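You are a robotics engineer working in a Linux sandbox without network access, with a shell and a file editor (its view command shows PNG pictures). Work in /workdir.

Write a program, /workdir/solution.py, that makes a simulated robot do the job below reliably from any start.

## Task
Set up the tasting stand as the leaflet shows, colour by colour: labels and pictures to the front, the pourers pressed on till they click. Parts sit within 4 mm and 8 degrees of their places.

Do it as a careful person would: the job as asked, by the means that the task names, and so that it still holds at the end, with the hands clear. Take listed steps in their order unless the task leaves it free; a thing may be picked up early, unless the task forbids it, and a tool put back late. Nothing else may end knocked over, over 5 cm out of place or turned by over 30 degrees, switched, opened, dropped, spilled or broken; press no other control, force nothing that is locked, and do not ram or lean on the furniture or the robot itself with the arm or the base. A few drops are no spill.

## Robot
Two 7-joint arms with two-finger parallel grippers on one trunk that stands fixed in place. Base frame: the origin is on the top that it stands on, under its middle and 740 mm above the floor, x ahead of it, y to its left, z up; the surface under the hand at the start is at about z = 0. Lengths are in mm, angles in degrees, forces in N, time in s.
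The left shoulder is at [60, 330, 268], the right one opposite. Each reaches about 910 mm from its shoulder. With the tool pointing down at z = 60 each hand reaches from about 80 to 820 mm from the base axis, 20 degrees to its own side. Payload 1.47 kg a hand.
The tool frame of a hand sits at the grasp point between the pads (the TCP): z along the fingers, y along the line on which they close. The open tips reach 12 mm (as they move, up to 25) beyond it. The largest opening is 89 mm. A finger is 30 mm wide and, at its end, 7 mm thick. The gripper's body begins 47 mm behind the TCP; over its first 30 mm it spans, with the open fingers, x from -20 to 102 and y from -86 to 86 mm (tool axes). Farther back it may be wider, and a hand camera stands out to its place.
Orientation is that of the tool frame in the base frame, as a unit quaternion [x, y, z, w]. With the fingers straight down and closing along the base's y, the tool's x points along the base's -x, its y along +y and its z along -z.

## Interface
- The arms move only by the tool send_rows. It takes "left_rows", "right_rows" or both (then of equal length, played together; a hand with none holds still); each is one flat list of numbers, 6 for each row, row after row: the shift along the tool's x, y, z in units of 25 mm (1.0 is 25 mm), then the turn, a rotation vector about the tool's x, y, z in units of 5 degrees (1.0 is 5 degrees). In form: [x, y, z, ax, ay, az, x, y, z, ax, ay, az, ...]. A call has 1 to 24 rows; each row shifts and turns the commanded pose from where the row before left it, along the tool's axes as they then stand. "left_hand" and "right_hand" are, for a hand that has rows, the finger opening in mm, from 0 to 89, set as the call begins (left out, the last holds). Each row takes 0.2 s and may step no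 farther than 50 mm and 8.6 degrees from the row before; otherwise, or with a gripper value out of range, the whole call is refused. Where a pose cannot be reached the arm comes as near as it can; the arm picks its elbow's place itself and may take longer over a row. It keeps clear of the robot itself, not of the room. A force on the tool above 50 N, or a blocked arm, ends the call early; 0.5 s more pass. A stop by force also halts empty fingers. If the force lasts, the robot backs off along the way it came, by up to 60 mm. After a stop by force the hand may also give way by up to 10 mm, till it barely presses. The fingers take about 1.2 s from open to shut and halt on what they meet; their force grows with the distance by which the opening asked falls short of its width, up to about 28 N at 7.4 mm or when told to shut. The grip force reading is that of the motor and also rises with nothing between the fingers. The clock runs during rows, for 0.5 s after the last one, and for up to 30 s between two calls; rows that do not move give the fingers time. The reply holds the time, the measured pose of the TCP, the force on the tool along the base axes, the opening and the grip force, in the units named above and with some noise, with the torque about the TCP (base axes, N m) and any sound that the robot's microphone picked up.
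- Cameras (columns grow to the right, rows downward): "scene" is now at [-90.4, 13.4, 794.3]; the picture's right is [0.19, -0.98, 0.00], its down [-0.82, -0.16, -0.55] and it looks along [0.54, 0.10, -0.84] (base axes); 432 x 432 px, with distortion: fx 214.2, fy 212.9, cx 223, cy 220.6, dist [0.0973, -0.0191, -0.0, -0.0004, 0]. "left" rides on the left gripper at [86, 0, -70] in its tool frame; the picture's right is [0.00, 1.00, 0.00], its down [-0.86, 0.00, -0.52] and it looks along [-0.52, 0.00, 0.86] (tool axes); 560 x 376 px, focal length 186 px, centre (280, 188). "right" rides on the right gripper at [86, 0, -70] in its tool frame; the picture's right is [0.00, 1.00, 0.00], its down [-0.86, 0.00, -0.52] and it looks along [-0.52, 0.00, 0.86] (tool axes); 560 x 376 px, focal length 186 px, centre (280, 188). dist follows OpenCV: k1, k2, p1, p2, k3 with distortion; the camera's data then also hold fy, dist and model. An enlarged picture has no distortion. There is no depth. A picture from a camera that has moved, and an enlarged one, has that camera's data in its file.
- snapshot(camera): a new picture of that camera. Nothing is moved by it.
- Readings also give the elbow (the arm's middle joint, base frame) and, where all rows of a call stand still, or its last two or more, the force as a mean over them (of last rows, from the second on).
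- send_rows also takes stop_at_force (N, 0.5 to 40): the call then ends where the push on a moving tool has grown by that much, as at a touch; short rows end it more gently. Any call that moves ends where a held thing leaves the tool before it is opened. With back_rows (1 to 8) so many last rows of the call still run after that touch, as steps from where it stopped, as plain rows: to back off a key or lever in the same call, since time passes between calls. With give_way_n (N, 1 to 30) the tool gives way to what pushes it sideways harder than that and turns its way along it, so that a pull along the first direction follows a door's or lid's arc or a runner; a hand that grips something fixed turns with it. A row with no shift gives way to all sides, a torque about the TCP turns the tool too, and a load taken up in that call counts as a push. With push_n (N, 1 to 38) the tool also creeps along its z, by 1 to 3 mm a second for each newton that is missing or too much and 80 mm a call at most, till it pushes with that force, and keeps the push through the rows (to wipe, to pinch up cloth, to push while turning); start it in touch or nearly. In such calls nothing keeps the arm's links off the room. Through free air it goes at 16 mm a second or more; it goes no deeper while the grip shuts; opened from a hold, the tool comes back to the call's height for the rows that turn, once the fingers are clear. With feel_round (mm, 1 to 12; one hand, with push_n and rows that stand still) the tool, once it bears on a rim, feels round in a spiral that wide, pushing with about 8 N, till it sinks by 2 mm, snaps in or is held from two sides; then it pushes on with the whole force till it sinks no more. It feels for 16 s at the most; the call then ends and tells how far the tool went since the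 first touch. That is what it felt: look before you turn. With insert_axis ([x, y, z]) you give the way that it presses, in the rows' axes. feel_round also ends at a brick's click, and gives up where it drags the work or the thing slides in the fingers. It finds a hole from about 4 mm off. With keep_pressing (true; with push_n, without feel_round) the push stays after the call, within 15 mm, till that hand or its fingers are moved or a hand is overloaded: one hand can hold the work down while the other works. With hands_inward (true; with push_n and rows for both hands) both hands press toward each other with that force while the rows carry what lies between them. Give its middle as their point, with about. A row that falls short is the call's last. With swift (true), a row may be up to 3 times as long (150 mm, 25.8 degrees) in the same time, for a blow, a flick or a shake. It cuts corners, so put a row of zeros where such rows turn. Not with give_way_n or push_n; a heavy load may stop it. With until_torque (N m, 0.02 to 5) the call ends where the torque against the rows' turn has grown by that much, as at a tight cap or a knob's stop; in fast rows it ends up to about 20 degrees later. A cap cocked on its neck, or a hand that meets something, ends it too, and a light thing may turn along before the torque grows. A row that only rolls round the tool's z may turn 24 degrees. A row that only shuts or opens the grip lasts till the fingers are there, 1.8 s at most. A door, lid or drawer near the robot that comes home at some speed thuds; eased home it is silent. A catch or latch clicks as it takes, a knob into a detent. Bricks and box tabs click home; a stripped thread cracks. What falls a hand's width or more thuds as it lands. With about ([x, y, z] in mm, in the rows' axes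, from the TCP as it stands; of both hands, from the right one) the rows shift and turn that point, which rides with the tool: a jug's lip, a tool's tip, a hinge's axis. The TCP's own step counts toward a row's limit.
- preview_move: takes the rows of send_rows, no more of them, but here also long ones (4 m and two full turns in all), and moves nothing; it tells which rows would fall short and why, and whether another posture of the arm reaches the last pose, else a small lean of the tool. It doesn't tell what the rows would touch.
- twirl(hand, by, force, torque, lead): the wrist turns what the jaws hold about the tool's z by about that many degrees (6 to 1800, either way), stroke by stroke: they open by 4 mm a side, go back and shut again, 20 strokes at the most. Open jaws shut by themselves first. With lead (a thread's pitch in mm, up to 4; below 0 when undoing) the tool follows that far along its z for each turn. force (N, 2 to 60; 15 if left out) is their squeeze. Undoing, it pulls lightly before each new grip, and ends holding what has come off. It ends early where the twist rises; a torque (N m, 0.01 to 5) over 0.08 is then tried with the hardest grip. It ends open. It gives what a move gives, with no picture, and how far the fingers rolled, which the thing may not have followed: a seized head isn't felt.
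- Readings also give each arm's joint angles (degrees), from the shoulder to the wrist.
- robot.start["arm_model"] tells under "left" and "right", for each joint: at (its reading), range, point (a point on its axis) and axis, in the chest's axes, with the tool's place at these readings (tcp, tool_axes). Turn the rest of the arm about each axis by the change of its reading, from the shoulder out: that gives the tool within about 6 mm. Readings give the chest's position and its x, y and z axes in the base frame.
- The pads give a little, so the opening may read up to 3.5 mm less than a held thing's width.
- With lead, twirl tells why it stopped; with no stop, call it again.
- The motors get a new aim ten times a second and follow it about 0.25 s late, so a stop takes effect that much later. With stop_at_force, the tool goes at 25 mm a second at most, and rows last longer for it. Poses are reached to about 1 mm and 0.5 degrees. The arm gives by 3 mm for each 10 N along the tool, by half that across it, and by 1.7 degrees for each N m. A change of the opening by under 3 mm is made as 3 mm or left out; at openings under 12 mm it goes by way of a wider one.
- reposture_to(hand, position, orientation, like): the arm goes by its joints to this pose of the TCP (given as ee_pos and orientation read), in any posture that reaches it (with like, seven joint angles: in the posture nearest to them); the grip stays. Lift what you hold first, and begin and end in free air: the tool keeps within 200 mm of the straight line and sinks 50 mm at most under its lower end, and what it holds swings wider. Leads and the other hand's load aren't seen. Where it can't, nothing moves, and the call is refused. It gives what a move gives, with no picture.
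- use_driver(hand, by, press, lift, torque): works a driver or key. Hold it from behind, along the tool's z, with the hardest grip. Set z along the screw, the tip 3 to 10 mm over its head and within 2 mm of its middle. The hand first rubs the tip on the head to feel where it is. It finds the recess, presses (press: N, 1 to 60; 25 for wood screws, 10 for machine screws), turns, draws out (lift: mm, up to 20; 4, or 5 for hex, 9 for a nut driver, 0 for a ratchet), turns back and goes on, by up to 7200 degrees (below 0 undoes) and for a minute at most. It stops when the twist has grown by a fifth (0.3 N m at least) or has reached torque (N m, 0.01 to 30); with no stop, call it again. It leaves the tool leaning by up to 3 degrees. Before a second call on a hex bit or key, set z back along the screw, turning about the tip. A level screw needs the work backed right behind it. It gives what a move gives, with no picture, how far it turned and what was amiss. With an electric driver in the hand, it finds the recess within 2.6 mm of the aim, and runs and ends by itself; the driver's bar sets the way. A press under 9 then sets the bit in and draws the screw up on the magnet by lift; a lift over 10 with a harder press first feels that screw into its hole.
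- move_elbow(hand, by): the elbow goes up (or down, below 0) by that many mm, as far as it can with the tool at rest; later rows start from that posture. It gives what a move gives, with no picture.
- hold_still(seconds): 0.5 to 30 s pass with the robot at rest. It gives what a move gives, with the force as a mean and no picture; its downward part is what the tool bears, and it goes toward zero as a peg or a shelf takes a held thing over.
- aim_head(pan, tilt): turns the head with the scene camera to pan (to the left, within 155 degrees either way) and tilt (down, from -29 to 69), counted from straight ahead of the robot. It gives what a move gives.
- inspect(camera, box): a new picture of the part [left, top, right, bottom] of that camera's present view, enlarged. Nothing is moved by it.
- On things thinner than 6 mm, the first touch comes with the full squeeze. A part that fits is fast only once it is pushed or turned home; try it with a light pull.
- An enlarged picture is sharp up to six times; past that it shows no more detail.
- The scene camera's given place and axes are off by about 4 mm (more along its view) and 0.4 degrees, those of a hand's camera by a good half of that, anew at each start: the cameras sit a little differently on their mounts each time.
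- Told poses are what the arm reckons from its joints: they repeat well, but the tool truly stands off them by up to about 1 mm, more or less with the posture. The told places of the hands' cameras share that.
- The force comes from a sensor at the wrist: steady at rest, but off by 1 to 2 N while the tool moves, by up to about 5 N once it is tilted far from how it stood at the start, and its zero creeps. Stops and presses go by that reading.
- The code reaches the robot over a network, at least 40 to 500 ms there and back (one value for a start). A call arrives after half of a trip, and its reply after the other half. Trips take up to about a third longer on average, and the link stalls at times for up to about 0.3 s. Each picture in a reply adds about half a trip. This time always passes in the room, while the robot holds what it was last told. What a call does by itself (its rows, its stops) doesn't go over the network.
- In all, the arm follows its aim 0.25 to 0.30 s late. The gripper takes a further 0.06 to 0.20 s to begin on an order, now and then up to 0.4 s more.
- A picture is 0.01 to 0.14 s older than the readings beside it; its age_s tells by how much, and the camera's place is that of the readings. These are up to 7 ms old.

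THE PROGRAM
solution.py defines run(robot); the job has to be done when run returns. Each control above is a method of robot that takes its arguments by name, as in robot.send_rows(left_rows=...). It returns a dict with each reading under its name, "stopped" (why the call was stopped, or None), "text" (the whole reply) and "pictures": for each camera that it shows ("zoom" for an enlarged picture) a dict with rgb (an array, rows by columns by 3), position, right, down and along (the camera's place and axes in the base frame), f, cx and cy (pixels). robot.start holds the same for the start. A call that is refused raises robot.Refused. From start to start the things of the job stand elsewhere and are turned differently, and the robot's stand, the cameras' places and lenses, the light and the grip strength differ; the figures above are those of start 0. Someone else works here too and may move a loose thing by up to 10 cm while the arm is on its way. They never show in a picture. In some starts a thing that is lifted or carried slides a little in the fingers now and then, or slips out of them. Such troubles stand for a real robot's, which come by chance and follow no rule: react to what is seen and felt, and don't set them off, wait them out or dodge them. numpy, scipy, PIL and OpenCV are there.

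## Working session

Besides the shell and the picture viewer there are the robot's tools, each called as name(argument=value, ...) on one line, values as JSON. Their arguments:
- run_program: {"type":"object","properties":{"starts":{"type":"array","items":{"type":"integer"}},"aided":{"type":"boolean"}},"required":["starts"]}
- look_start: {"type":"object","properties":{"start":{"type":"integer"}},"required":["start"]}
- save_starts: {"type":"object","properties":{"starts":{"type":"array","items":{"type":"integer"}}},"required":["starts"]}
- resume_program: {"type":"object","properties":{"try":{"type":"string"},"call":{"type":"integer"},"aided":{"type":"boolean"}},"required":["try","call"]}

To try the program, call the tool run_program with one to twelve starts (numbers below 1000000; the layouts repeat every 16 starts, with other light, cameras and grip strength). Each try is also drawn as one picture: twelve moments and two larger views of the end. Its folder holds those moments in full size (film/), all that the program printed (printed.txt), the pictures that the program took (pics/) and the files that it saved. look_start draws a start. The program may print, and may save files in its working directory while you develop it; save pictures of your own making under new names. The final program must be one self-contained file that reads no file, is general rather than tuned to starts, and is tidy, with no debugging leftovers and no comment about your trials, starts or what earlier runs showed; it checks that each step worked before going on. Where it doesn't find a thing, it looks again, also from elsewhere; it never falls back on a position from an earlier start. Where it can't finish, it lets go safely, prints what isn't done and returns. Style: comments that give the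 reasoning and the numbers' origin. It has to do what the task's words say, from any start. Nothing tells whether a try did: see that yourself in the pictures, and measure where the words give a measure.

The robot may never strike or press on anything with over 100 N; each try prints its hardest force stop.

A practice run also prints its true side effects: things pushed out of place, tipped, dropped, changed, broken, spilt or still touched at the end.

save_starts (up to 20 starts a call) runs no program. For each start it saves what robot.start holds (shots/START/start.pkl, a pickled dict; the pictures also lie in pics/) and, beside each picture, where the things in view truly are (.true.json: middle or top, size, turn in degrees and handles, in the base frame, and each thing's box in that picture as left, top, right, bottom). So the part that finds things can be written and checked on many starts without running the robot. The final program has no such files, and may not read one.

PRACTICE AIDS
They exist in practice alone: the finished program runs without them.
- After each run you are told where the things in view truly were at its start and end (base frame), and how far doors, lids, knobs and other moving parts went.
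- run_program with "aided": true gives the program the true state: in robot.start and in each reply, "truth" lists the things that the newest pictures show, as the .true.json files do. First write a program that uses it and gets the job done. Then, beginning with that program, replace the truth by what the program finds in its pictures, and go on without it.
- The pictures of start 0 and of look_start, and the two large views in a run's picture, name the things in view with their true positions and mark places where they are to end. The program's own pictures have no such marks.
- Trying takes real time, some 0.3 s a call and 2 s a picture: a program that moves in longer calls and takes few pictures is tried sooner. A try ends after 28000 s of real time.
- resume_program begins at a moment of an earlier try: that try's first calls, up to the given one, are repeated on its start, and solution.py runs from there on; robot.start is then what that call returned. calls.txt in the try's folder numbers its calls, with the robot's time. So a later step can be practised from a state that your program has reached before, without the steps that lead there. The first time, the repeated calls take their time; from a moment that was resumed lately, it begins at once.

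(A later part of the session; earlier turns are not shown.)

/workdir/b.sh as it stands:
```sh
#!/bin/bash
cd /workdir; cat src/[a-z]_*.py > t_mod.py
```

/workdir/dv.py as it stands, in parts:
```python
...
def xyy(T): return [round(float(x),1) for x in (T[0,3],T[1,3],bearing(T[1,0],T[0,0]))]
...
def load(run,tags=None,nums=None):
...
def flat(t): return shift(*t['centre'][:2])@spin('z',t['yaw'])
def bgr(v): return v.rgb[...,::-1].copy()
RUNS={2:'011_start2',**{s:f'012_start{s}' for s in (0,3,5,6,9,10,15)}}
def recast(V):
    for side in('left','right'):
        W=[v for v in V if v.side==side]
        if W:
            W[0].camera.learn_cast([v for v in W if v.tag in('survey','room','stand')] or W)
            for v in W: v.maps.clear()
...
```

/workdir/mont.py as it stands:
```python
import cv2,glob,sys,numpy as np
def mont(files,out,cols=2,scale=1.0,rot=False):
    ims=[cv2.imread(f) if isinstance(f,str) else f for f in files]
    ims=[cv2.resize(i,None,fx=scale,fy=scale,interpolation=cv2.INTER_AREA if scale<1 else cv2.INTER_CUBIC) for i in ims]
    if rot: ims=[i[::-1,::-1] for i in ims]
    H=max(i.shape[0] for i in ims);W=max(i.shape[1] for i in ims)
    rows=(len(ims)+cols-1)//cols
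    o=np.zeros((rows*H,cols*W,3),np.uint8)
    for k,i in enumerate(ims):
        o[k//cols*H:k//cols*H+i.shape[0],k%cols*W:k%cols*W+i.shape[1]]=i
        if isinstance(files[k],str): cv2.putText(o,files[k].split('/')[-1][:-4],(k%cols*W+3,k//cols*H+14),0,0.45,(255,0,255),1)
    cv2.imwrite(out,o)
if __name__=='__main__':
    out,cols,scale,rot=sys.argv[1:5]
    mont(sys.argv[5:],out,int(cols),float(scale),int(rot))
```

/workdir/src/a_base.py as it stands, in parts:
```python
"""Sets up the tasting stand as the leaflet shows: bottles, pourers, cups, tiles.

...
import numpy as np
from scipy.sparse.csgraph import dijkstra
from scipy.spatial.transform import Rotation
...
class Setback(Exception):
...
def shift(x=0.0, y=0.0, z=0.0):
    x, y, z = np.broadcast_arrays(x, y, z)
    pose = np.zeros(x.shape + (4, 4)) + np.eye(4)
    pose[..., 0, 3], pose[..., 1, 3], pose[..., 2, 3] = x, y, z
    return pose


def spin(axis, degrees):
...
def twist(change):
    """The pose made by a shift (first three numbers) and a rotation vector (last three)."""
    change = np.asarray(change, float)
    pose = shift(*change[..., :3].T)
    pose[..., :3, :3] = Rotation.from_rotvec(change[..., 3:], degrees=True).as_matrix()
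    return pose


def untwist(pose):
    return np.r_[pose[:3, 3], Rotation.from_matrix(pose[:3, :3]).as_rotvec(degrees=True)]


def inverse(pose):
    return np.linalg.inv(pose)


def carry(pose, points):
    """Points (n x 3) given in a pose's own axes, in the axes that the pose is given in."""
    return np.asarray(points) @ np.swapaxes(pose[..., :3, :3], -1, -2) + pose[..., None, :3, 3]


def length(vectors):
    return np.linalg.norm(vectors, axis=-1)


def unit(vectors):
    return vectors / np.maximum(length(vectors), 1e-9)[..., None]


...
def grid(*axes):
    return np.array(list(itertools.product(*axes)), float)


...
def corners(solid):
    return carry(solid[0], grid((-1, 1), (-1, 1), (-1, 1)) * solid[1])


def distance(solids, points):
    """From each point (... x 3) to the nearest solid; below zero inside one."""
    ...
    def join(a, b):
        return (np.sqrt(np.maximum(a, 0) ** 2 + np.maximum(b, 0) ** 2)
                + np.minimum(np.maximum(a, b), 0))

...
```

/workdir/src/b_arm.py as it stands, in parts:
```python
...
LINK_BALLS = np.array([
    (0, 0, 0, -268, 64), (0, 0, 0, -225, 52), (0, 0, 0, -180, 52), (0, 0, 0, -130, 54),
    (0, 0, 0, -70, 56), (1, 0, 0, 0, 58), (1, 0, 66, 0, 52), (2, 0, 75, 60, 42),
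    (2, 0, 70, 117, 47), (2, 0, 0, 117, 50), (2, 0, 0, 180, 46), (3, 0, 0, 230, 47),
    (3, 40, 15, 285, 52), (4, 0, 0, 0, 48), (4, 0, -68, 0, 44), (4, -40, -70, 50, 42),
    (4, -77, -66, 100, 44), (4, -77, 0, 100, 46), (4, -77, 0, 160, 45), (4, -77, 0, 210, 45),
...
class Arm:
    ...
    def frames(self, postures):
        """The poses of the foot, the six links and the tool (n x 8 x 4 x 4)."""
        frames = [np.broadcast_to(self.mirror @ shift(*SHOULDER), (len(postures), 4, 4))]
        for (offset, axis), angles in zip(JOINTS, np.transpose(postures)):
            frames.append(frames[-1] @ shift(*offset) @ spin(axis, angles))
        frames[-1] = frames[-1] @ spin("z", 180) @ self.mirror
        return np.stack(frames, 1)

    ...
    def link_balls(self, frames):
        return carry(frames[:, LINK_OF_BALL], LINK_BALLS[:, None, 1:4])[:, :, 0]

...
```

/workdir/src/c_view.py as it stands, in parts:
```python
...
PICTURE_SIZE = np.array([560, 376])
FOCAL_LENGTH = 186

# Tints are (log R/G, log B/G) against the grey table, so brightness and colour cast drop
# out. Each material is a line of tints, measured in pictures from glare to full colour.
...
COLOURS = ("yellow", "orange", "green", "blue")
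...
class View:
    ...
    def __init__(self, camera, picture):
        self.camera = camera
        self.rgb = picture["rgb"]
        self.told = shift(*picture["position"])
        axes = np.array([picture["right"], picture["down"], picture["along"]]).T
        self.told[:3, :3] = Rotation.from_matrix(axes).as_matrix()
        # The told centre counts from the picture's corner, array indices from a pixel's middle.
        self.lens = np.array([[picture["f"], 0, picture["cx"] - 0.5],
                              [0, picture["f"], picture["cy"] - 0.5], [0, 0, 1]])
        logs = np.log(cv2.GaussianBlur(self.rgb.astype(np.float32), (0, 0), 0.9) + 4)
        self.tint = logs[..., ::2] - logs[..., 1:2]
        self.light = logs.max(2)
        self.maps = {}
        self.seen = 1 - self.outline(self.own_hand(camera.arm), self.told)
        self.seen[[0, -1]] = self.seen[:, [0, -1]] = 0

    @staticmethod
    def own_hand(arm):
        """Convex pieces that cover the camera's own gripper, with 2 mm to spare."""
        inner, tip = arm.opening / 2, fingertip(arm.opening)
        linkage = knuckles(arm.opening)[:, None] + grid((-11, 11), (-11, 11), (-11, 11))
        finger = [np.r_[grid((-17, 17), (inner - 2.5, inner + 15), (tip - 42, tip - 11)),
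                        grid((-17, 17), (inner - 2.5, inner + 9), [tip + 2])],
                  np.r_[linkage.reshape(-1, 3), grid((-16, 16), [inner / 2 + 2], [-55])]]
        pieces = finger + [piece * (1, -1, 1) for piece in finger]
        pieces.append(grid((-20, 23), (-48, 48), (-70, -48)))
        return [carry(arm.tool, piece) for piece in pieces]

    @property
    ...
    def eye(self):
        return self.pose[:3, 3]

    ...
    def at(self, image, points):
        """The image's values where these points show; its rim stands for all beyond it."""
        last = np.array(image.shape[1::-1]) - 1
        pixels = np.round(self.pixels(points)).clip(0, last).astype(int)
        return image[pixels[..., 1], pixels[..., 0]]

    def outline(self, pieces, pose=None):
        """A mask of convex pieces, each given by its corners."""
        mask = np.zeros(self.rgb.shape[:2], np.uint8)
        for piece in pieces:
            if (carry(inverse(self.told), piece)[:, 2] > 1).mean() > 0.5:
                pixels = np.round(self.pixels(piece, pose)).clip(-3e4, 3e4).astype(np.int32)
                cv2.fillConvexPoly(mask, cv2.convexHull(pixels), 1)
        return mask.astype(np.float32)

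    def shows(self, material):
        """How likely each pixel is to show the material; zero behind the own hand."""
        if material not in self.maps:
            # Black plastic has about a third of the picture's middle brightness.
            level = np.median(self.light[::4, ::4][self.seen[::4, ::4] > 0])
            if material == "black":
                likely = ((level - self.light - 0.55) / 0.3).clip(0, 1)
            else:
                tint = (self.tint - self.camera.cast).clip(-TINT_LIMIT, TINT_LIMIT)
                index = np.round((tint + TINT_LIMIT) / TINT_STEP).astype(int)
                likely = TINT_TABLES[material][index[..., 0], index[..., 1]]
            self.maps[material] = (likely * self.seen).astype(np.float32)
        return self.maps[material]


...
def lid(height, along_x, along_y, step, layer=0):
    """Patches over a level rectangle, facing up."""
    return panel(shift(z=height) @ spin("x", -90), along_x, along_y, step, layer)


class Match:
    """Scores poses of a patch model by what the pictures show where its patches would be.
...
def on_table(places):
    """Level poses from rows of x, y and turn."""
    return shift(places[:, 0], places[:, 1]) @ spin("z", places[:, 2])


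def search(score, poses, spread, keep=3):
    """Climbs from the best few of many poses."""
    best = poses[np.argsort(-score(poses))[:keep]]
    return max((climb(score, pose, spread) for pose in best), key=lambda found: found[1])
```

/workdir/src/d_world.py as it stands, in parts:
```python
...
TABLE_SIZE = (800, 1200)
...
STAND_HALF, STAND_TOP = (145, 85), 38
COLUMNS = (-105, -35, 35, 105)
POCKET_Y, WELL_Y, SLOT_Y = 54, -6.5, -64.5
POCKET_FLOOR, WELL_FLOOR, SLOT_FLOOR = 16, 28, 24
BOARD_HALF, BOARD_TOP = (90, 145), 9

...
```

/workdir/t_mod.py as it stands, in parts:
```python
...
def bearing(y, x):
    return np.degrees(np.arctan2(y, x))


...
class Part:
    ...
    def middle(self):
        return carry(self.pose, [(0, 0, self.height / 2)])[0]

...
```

View /workdir/v/m.png

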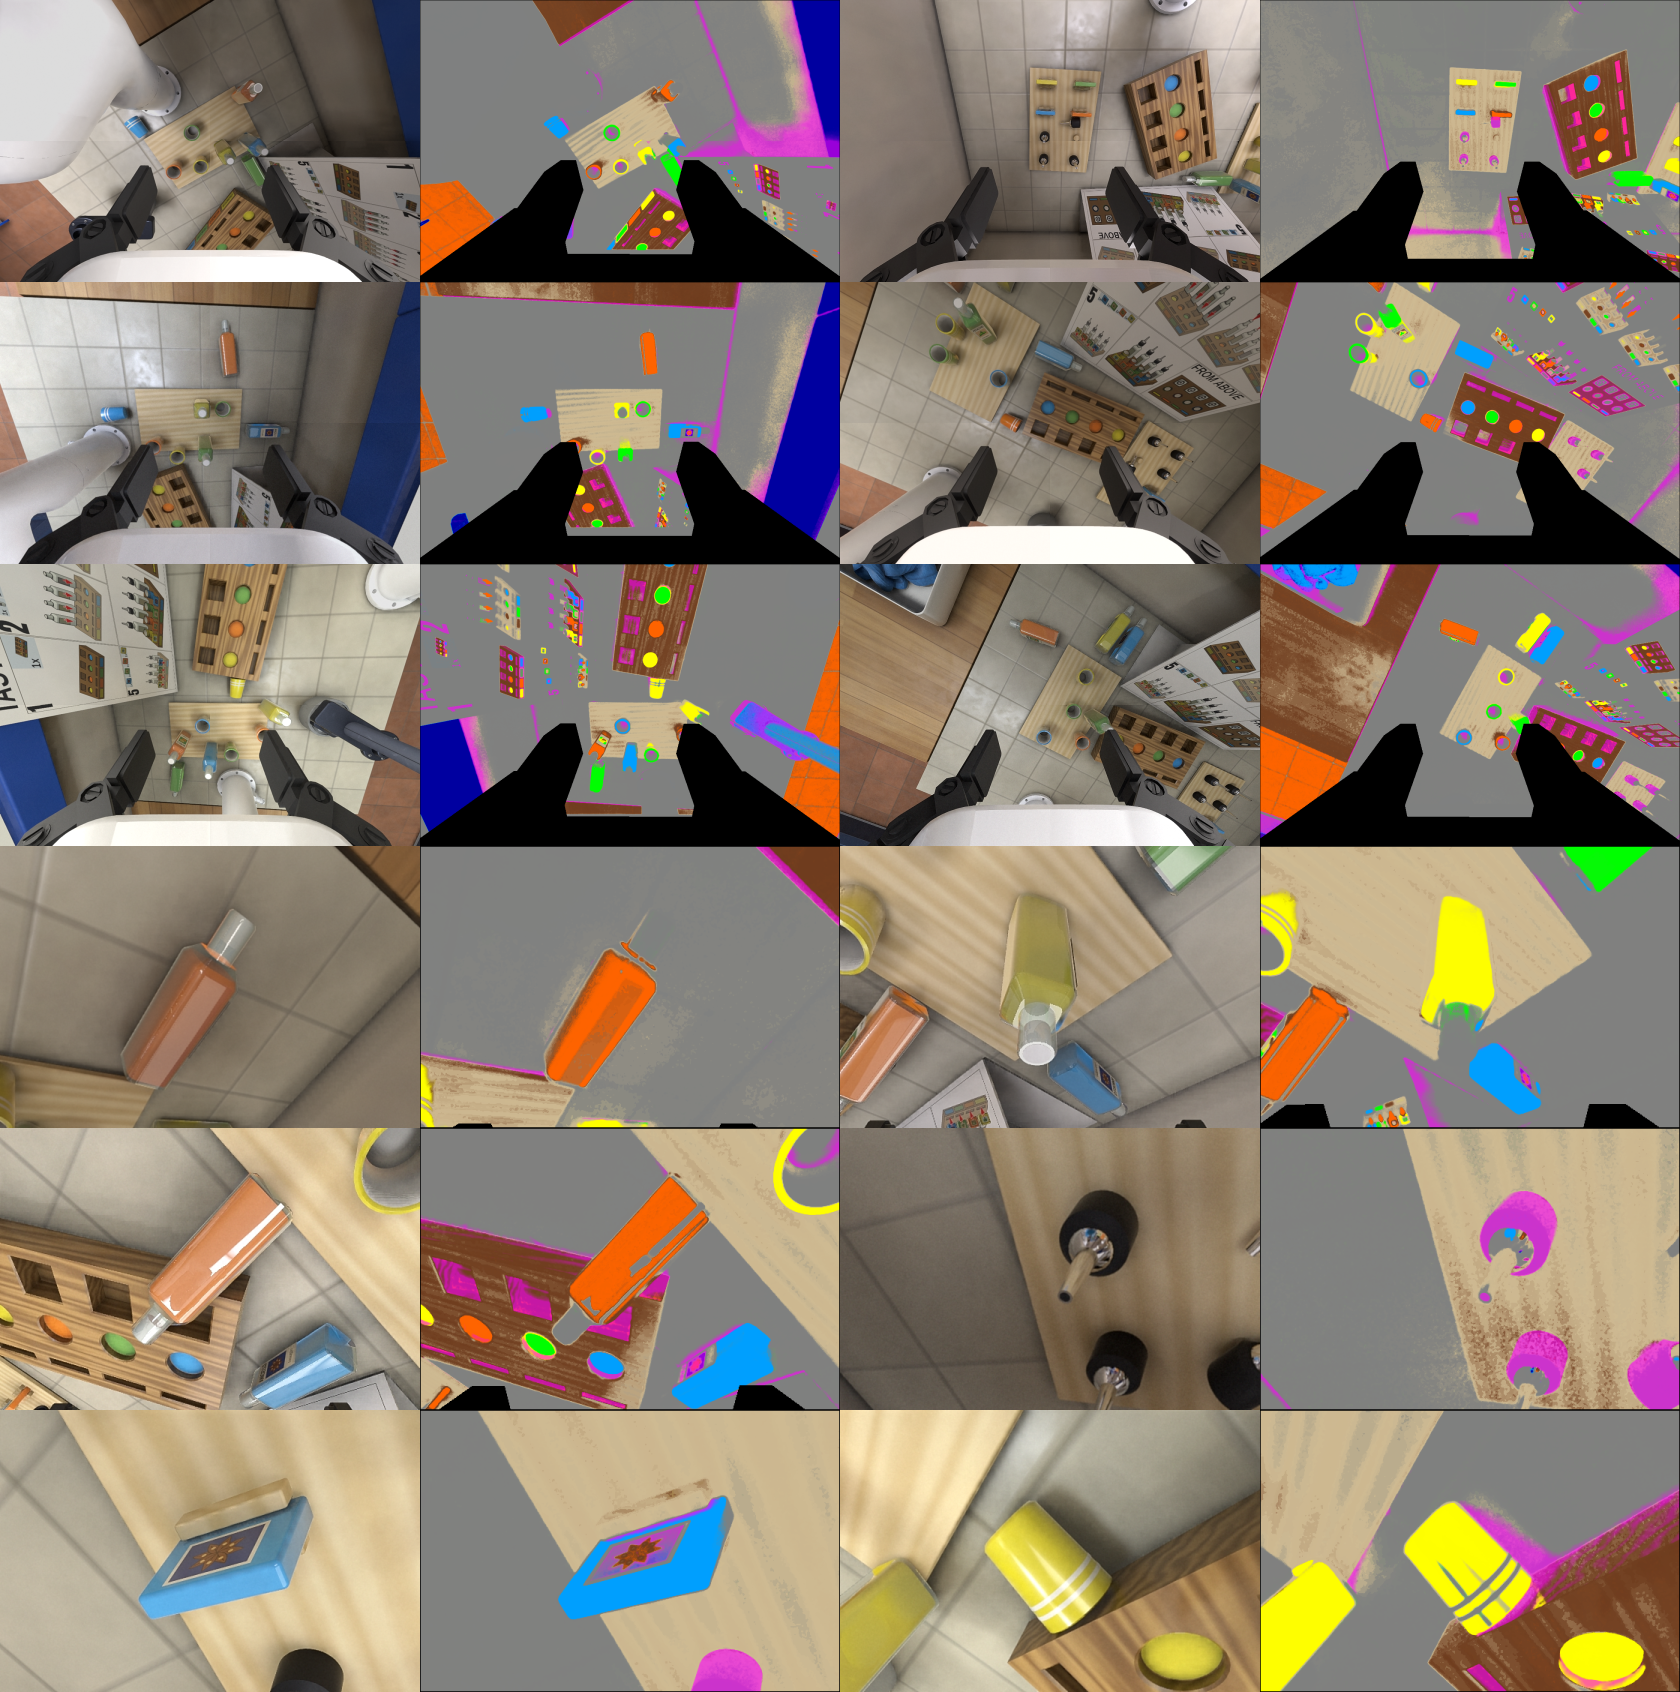

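```bash
cd /workdir/src && python3 - <<'E'
s=open('c_view.py').read()
a=s.index('    def outline(self'); b=s.index('    def shows(self')
s=s[:a]+'''    def outline(self, pieces, pose=None):
        """A mask of convex pieces, each given by its corners."""
        mask = np.zeros(self.rgb.shape[:2], np.uint8)
        for piece in pieces:
            local = carry(inverse(self.pose if pose is None else pose), piece)
            ahead, behind = local[local[:, 2] > 10, None], local[local[:, 2] <= 10]
            if len(ahead):      # what lies behind the camera is cut off 10 mm before it
                cuts = ahead + (behind - ahead) * (10 - ahead[..., 2:]) / (behind - ahead)[..., 2:]
                pixels = self.pixels(np.r_[ahead[:, 0], cuts.reshape(-1, 3)], np.eye(4))
                hull = cv2.convexHull(pixels.astype(np.float32))
                cv2.fillConvexPoly(mask, np.round(hull).astype(np.int32), 1)
        return mask.astype(np.float32)

'''+s[b:]
s=s.replace('''        self.light = logs.max(2)
''','''        self.light = logs.max(2)
        # For edges, a change of tint counts for more than one of brightness: shadows have none.
        self.contrast = np.dstack([logs.mean(2), 1.3 * self.tint])
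''')
s=s.replace('''        self.seen = 1 - self.outline(self.own_hand(camera.arm), self.told)
''','''        self.seen = 1 - self.outline(self.own_arm(camera.arm))
''').replace('''    def own_hand(arm):
        """Convex pieces that cover the camera's own gripper, with 2 mm to spare."""''','''    def own_arm(arm):
        """Convex pieces that cover the camera's own arm and gripper, with 2 mm to spare."""''')
s=s.replace('''        return [carry(arm.tool, piece) for piece in pieces]
''','''        ball = 1.2 * unit(grid(*[(-1, 0, 1)] * 3))
        links = arm.link_balls(arm.frames([arm.joints]))[0, :, None] + LINK_BALLS[:, 4:, None] * ball
        return [carry(arm.tool, piece) for piece in pieces] + list(links)
''').replace("def outline(self, pieces, pose=None):","def outline(self, pieces):").replace("local = carry(inverse(self.pose if pose is None else pose), piece)","local = carry(inverse(self.pose), piece)")
s+='''def ring(radius, z, count=32):
    angles = np.radians(np.arange(count) * 360 / count)
    return np.c_[radius * np.cos(angles), radius * np.sin(angles), np.full(count, z)]


def oblong(half_x, half_y, z, rounding=0.0):
    """The corners of a level rectangle, counterclockwise; rounded ones in three steps."""
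    if not rounding:
        return np.array([(half_x, half_y, z), (-half_x, half_y, z),
                         (-half_x, -half_y, z), (half_x, -half_y, z)])
    arcs = ring(rounding, 0, 12)[(np.arange(4)[:, None] * 3 + np.arange(4)) % 12]
    return (oblong(half_x - rounding, half_y - rounding, z)[:, None] + arcs).reshape(-1, 3)


def trace(loop, step, eye=None):
    """Points along a closed line and its directions there, evenly spaced as seen from an eye."""
    sides = np.roll(loop, -1, 0) - loop
    lengths = length(sides if eye is None else np.cross(sides, unit(loop - eye))) + 1e-6
    ends = np.cumsum(lengths)
    marks = np.arange(step / 2, ends[-1], step)
    side = np.searchsorted(ends, marks)
    share = 1 - (ends[side] - marks) / lengths[side]
    return np.c_[loop[side] + sides[side] * share[:, None], unit(sides[side])]


def silhouette(corners_, view, pose, step):
    """The outline of a convex body in a view, traced in the body's own axes."""
    hull = cv2.convexHull(view.pixels(carry(pose, corners_)).astype(np.float32), returnPoints=False)
    return trace(corners_[hull[:, 0]], step, carry(inverse(pose), [view.eye]))


class EdgeProbe:
    """The edges that a view shows near some lines of a model.

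    Through each traced point a short probe is laid, across the line and the sight. Where the
    picture changes most along it is an edge. Given a material, edges that have it on the
    inside alone are preferred.
    """

    def __init__(self, view, pose, traced, reach, material=None, screens=()):
        points, along = carry(pose, traced[:, :3]), traced[:, 3:] @ pose[:3, :3].T
        across = unit(np.cross(along, points - view.eye))
        seen = view.at(view.seen, points + np.array([-2, 2])[:, None, None] * across).min(0) > 0
        if len(screens) and seen.any():
            steps = np.linspace(2, 13, 24)[:, None] ** 2
            sights = points[seen, None] + unit(view.eye - points[seen])[:, None] * steps
            seen[seen] = distance(screens, sights).min(1) > 1
        self.view, self.points, self.across = view, points[seen], across[seen]
        self.offsets = np.linspace(-reach, reach, 51)
        self.strength = np.zeros((seen.sum(), len(self.offsets)))
        self.pixel = carry(inverse(view.pose), self.points)[:, 2:] / view.lens[0, 0]    # in mm
        if not seen.any():
            return
        probes = self.points[:, None] + self.across[:, None] * self.offsets[:, None]
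        profile = np.mean([
            cv2.remap(view.contrast, view.pixels(probes + along[seen, None] * aside).astype("f4"),
                      None, cv2.INTER_CUBIC, borderMode=cv2.BORDER_REPLICATE)
            for aside in (-1, -0.5, 0, 0.5, 1)], 0)
        slope = gaussian_filter1d(profile, 1, axis=1, order=1)
        change = length(slope) * self.pixel / (self.offsets[1] - self.offsets[0])
        peak = (change[:, 1:-1] > change[:, :-2]) & (change[:, 1:-1] >= change[:, 2:])
        # The grain of a picture makes changes of up to about 0.015 a pixel.
        self.strength[:, 1:-1] = peak * (change ** 2 / (change ** 2 + 0.03 ** 2))[:, 1:-1]
        if material:
            aside = (self.across * (0.5 + 2 * self.pixel))[:, None]
            within, beyond = (view.at(view.shows(material), probes + way * aside) for way in (-1, 1))
            self.strength *= 0.15 + 0.85 * (within - beyond).clip(0)

    def levers(self, frame):
        """How far each point moves along its probe as a frame shifts and turns in its own axes."""
        turning = np.radians(np.cross(self.points - frame[:3, 3], self.across))
        return np.c_[self.across @ frame[:3, :3], turning @ frame[:3, :3]]


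def fit_edges(probes_at, pose, freedom, reaches=(6, 3), pivot=(0, 0, 0), seats=()):
    """Draws a model onto the edges near it. Returns its pose and the share of it that fits.

    probes_at(pose, reach) lays the probes. freedom is how far the pose may be off: three
    shifts and three turns about the pivot, in the base's axes. The seats of the cameras that
    are named are corrected along with it.
    """
    for reach in reaches:
        probes = [probe for probe in probes_at(pose, reach) if len(probe.points)]
        if not probes:
            return pose, 0.0
        frame = shift(*carry(pose, [pivot])[0])
        levers = np.concatenate([
            np.hstack([probe.levers(frame)] + [-probe.levers(probe.view.pose)
                                               * (probe.view.camera is camera) for camera in seats])
            for probe in probes])
        spreads = np.r_[freedom, SEAT_ERROR * len(seats)] + 1e-6
        so_far = np.concatenate([np.zeros(6)] + [untwist(camera.seat) for camera in seats])
        strength = np.concatenate([probe.strength for probe in probes])
        pixel = np.concatenate([probe.pixel for probe in probes])
        offsets, change = probes[0].offsets, np.zeros(len(spreads))
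        # Each point is drawn to the edges near it, within a width that narrows step by step.
        for width in np.geomspace(reach / 2.5, 0.45, 14):
            widths = np.maximum(width, 0.8 * pixel)
            pulls = strength * np.exp(-((offsets - (levers @ change)[:, None]) / widths) ** 2 / 2)
            fitting = pulls.max(1).mean()
            # Neighbouring points err alike, so ten of them count as one.
            pulls /= (pulls.sum(1, keepdims=True) + 0.3) * 10 * widths ** 2
            change = np.linalg.solve((levers.T * pulls.sum(1)) @ levers + np.diag(spreads ** -2),
                                     levers.T @ (pulls @ offsets) - so_far / spreads ** 2)
        pose = frame @ twist(change[:6]) @ inverse(frame) @ pose
        for camera, correction in zip(seats, change[6:].reshape(-1, 6)):
            camera.seat = camera.seat @ twist(correction)
    return pose, fitting


'''
s=s.replace('FOCAL_LENGTH = 186\n','FOCAL_LENGTH = 186\nSEAT_ERROR = (1.5, 1.5, 3.0, 0.2, 0.2, 0.2)     # how far off a hand camera is said to sit\n')
open('c_view.py','w').write(s)
s=open('a_base.py').read()
s=s.replace('from scipy.sparse','from scipy.ndimage import gaussian_filter1d\nfrom scipy.sparse')
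open('a_base.py','w').write(s)
E
cat >> e_find.py <<'E'
def table_places(room, step, turns):
    """Level poses all over the table."""
    return room @ on_table(grid(np.arange(-step / 2, -TABLE_SIZE[0], -step),
                                np.arange(step / 2, TABLE_SIZE[1], step), turns))


def stand_lines():
    """The rim of the stand's top, and the upper and lower edges of its openings' bevels."""
    def openings(bevel, z):
        shapes = ((POCKET_Y, oblong(POCKET_HALF + bevel, POCKET_HALF + bevel, z)),
                  (WELL_Y, ring(WELL_RADIUS + bevel, z)),
                  (SLOT_Y, oblong(SLOT_HALF[0] + bevel, SLOT_HALF[1] + bevel, z)))
        return [trace(loop + (x, y, 0), 4) for x in COLUMNS for y, loop in shapes]

    upper = openings(BEVEL, STAND_TOP) + [trace(oblong(*STAND_HALF, STAND_TOP), 3)]
    return np.concatenate(upper), np.concatenate(openings(0, STAND_TOP - BEVEL))


def fit_stand(views, pose, screens=(), reaches=(6, 3), seats=()):
    upper, lower = stand_lines()
    bevels = np.cross((0, 0, 1), lower[:, 3:]) + (0, 0, 1)

    def probes_at(pose, reach):
        probes = []
        for view in views:
            sights = unit(carry(inverse(pose), [view.eye]) - lower[:, :3])
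            lines = np.r_[upper, lower[(sights * bevels).sum(1) > 0.6]]
            probes.append(EdgeProbe(view, pose, lines, reach, screens=screens))
        return probes

    return fit_edges(probes_at, pose, (10, 10, 0, 0, 0, 5), reaches, seats=seats)


def find_stand(views, room):
    """The stand's rough pose: an oak top with four coloured discs and a row of dark pockets."""
    x, y = STAND_HALF
    patches = [lid(STAND_TOP, (-x, x), span, 19) for span in ((-y, WELL_Y - 22), (WELL_Y + 22, y))]
    for column in COLUMNS:
        across = (column - 14, column + 14)
        patches += [lid(WELL_FLOOR + 4, across, (WELL_Y - 14, WELL_Y + 14), 9, layer=1),
                    lid(STAND_TOP, across, (POCKET_Y - 17, POCKET_Y + 3), 10, layer=2),
                    lid(STAND_TOP, across, (-POCKET_Y - 3, -POCKET_Y + 17), 10, layer=3)]
    layers = []
    for view in views:
        coloured = sum(view.shows(colour) for colour in COLOURS)
        shade = (np.median(view.light) - view.light) * view.shows("oak")
        layers.append((view.shows("oak") - 0.5 * view.shows("grey"),
                       4 * coloured - 2 * view.seen, 2 * shade, -2 * shade))
    rough = Match([np.concatenate(patches)[::5]], views, layers)
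    poses = table_places(room, 22, range(0, 180, 10))
    poses = poses[np.argsort(-rough(poses))[:4]]
    return search(Match(patches, views, layers), np.r_[poses, poses @ spin("z", 180)],
                  (10, 10, 0, 0, 0, 5), keep=8)


E
python3 - <<'E'
s=open('d_world.py').read()
s=s.replace("BOARD_HALF, BOARD_TOP","POCKET_HALF, WELL_RADIUS, SLOT_HALF, BEVEL = 19.2, 18.35, (25.25, 5.4), 1.5\nBOARD_HALF, BOARD_TOP",1)
open('d_world.py','w').write(s)
E
cd /workdir; ./b.sh; cat > t1.py <<'E'
from dv import *
out={}
for s,r in RUNS.items():
    V=load(r,['room','survey','stand']); recast(V)
    L=[l for l in open(f'runs/{r}/printed.txt') if l.startswith('room')][-1]; room=on_table(np.array([json.loads(L[5:L.index(']')+1])]))[0]
    S=[v for v in V if v.tag=='survey']; C=[v for v in V if v.tag=='stand']
    t=time.time(); p,sc=find_stand(S,room); t1=time.time()
    cams=[V[0].camera,V[1].camera]
    p2,f=fit_stand(S+C,p,reaches=(10,6,4,3),seats=cams); t2=time.time()
    _,ff=fit_stand(C,p2@spin('z',180))
    print(s,xyy(flat(V[-1].truth['tasting stand'])),xyy(p),int(sc),xyy(p2),round(f,2),round(ff,2),'%.1f %.1f'%(t1-t,t2-t1))
    print('   ',[untwist(c.seat).round(2).tolist() for c in cams])
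    print('   ',' '.join('%s(%.1f %.1f %.1f|%.2f)'%(v.side[0],*xyy(inverse(p2)@q),f) for v in C for q,f in [fit_stand([v],p2,reaches=(4,3))]))
    out[s]=dict(room=room,stand=p2,seats=[c.seat for c in cams],casts=[c.cast for c in cams])
pickle.dump(out,open('cal.pkl','wb'))
E
python3 t1.py
```

```text
2 [287.0, -112.0, -122.0] [284.9, -114.3, -121.9] 163656 [287.1, -112.3, -122.3] 0.79 0.46 1.0 1.1
    [[0.22, 0.74, 0.58, 0.18, 0.07, -0.02], [-0.96, 0.41, 3.3, 0.11, -0.23, 0.21]]
    r(0.0 -0.1 -0.1|0.86) r(0.2 0.1 -0.0|0.83) r(-0.2 -0.2 -0.1|0.85) l(-0.1 0.1 0.0|0.77) l(-0.3 0.1 -0.0|0.85) l(-0.4 0.1 0.0|0.82)
0 [419.0, 130.0, -84.0] [422.1, 132.3, -84.0] 131280 [419.3, 129.9, -83.9] 0.74 0.45 0.8 0.9
    [[-1.35, -1.58, -6.21, 0.03, 0.1, 0.12], [-0.33, 0.41, -3.76, 0.11, 0.12, -0.14]]
    r(-0.3 0.5 -0.1|0.74) r(0.7 1.1 -0.2|0.66) r(0.2 0.2 -0.0|0.73) l(0.1 -0.3 0.0|0.80) l(-0.2 -0.2 -0.0|0.86) l(0.1 -0.2 -0.1|0.85)
3 [336.0, 45.0, -78.0] [333.1, 47.9, -77.6] 126193 [335.7, 45.7, -77.9] 0.76 0.43 0.7 0.9
    [[0.15, 1.97, 1.59, 0.14, -0.01, 0.08], [-0.94, -1.48, 1.65, -0.03, 0.08, 0.05]]
    r(-0.2 0.1 0.0|0.85) r(0.3 0.4 -0.1|0.84) r(-0.3 0.4 -0.1|0.82) l(-0.0 -0.3 0.0|0.80) l(0.0 -0.3 -0.1|0.75) l(-0.1 -0.1 0.0|0.72)
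5 [315.0, 91.0, 34.0] [313.4, 92.6, 35.9] 120375 [314.9, 91.0, 34.2] 0.81 0.43 0.7 0.9
    [[0.58, -2.42, -1.49, 0.13, 0.06, 0.16], [-0.27, 2.1, 1.71, -0.05, -0.09, -0.03]]
    r(0.3 0.3 -0.1|0.76) r(0.0 0.1 -0.1|0.76) r(0.1 0.2 0.0|0.77) l(-0.1 -0.1 -0.0|0.85) l(-0.2 -0.2 0.0|0.84) l(0.0 -0.1 0.0|0.82)
6 [261.0, 117.0, -65.0] [263.8, 115.1, -66.1] 125410 [261.3, 116.4, -65.2] 0.75 0.48 0.7 0.9
    [[-0.78, 1.59, 1.02, -0.25, 0.06, 0.03], [-2.39, 2.91, -6.28, -0.03, 0.11, -0.1]]
    r(0.3 0.2 0.0|0.81) r(-0.0 0.2 0.0|0.72) r(-0.0 0.2 -0.1|0.79) l(-0.2 0.0 0.0|0.76) l(-0.3 -0.1 -0.1|0.81) l(-0.0 -0.3 0.1|0.79)
9 [372.0, 2.0, 87.0] [373.7, 1.6, 87.9] 151642 [371.9, 2.4, 86.8] 0.71 0.43 0.7 0.9
    [[1.2, 0.3, -2.1, -0.2, -0.05, 0.01], [0.29, 2.04, -4.44, 0.0, -0.07, -0.16]]
    r(-0.1 -0.5 -0.1|0.73) r(-0.3 0.1 0.1|0.55) r(-2.6 -0.6 0.2|0.60) l(0.0 0.0 -0.1|0.77) l(0.3 -0.0 0.0|0.75) l(-0.2 0.2 0.1|0.76)
10 [331.0, -96.0, -70.0] [332.5, -98.3, -69.8] 140393 [330.6, -96.1, -69.6] 0.76 0.44 0.8 0.9
    [[1.98, -0.21, 0.3, 0.12, -0.03, -0.16], [0.33, 2.39, -1.94, -0.02, 0.04, -0.18]]
    r(0.7 -0.2 0.1|0.79) r(0.1 -0.2 -0.1|0.72) r(0.4 -0.1 -0.1|0.71) l(-0.4 0.3 0.1|0.79) l(-0.1 0.1 0.1|0.78) l(0.1 0.2 0.1|0.80)
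15 [358.0, 118.0, -88.0] [356.8, 121.0, -88.0] 135456 [357.7, 118.6, -88.2] 0.76 0.46 0.7 0.7
    [[0.65, -1.29, -1.62, -0.02, 0.07, 0.18], [0.0, 0.0, 0.0, 0.0, 0.0, 0.0]]
    l(-0.1 -0.1 -0.0|0.80) l(0.2 -0.1 -0.1|0.84) l(0.0 0.1 0.0|0.83)
```

```bash
cd /workdir && cat >> dv.py <<'E'
def calibrated(s,tags):
    c=pickle.load(open('cal.pkl','rb'))[s]; V=load(RUNS[s],tags)
    for v in V:
        i=int(v.side=='right'); v.camera.seat=c['seats'][i]; v.camera.cast=c['casts'][i]
    return V,c
def part_of(v):
    x,y=map(float,v.tag.split()[-2:])
    return min((p for p in map(true_part,v.truth.values()) if p),key=lambda p:length(p.middle[:2]-(x,y)))
def rect(v,pose,xr,zr,k=8,g=5):
    x=np.arange(xr[0],xr[1],1/k); z=np.arange(zr[1],zr[0],-1/k); X,Z=np.meshgrid(x,z)
    P=carry(pose,np.stack([X,0*X,Z],-1).reshape(-1,3)); q=v.pixels(P).reshape(*X.shape,2).astype('f4')
    im=cv2.remap(bgr(v),q,None,cv2.INTER_CUBIC); im=(255*(im/255.)**0.75).astype(np.uint8); ov=im.copy()
    for a in range(-200,200,g):
        c=(0,0,255) if a%(2*g)==0 else (255,200,0)
        cv2.line(ov,(int((a-xr[0])*k),0),(int((a-xr[0])*k),9999),c,1); y=int((zr[1]-a)*k); cv2.line(ov,(0,y),(9999,y),c,1)
        if a%(2*g)==0: cv2.putText(im,str(a),(2,y-2),0,0.4,(0,0,255)); cv2.putText(im,str(a),(int((a-xr[0])*k)+2,12),0,0.4,(0,0,255))
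    return cv2.addWeighted(im,0.78,ov,0.22,0)
def facing(v,pose):
    e=carry(inverse(pose),[v.eye])[0]; return pose@spin('z',bearing(e[1],e[0])+90), e
E
python3 - <<'E'
from dv import *
best={}
for s in RUNS:
    V,c=calibrated(s,['bottle','cup','pourer'])
    if s==15: V=[v for v in V if v.side=='left']
    for v in V:
        p=part_of(v); f,e=facing(v,p.pose); a=abs(bearing(e[2]-p.height*(0.8 if p.kind=='bottle' else .4),length(e[:2])))
        best.setdefault(p.kind,[]).append((a,s,v,f,e))
ims=[]
for k,zr,sc in(('bottle',(-5,135),6),('cup',(-5,55),9),('pourer',(-5,60),9)):
    for a,s,v,f,e in sorted(best[k],key=lambda b:b[0])[:2]:
        print(k,s,v.tag,round(a),e.round()); ims.append(rect(v,f,(-26,26) if k!='pourer' else (-19,19),zr,sc))
H=840; pad=lambda i:np.pad(i,((0,H-i.shape[0]),(0,0),(0,0)))
cv2.imwrite('v/m.png',np.hstack([pad(i) for i in (ims[0],ims[1],ims[2],ims[4],ims[5])]))
V,c=calibrated(9,['stand']); ims=[]
up,lo=stand_lines()
for v in V[1:3]:
    im=cv2.resize(bgr(v),None,fx=1.5,fy=1.5,interpolation=cv2.INTER_CUBIC)
    for u in v.pixels(carry(c['stand'],up[:,:3])): cv2.circle(im,tuple(np.int32((u+.5)*1.5)),0,(0,255,0))
    ims.append(im)
mont(ims,'v/a.png',2,1)
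E
```

```text
bottle 10 green bottle 242 410 5 [-169.  103.  117.]
bottle 10 green bottle 242 410 5 [-203.  -33.   82.]
cup 9 orange cup 313 191 1 [-134.  -92.   18.]
cup 6 blue cup 95 429 14 [-136.  -74.  -19.]
pourer 3 black pourer 398 -238 2 [-131.   93.   26.]
pourer 2 black pourer 438 -343 11 [-144.   62.   51.]
```

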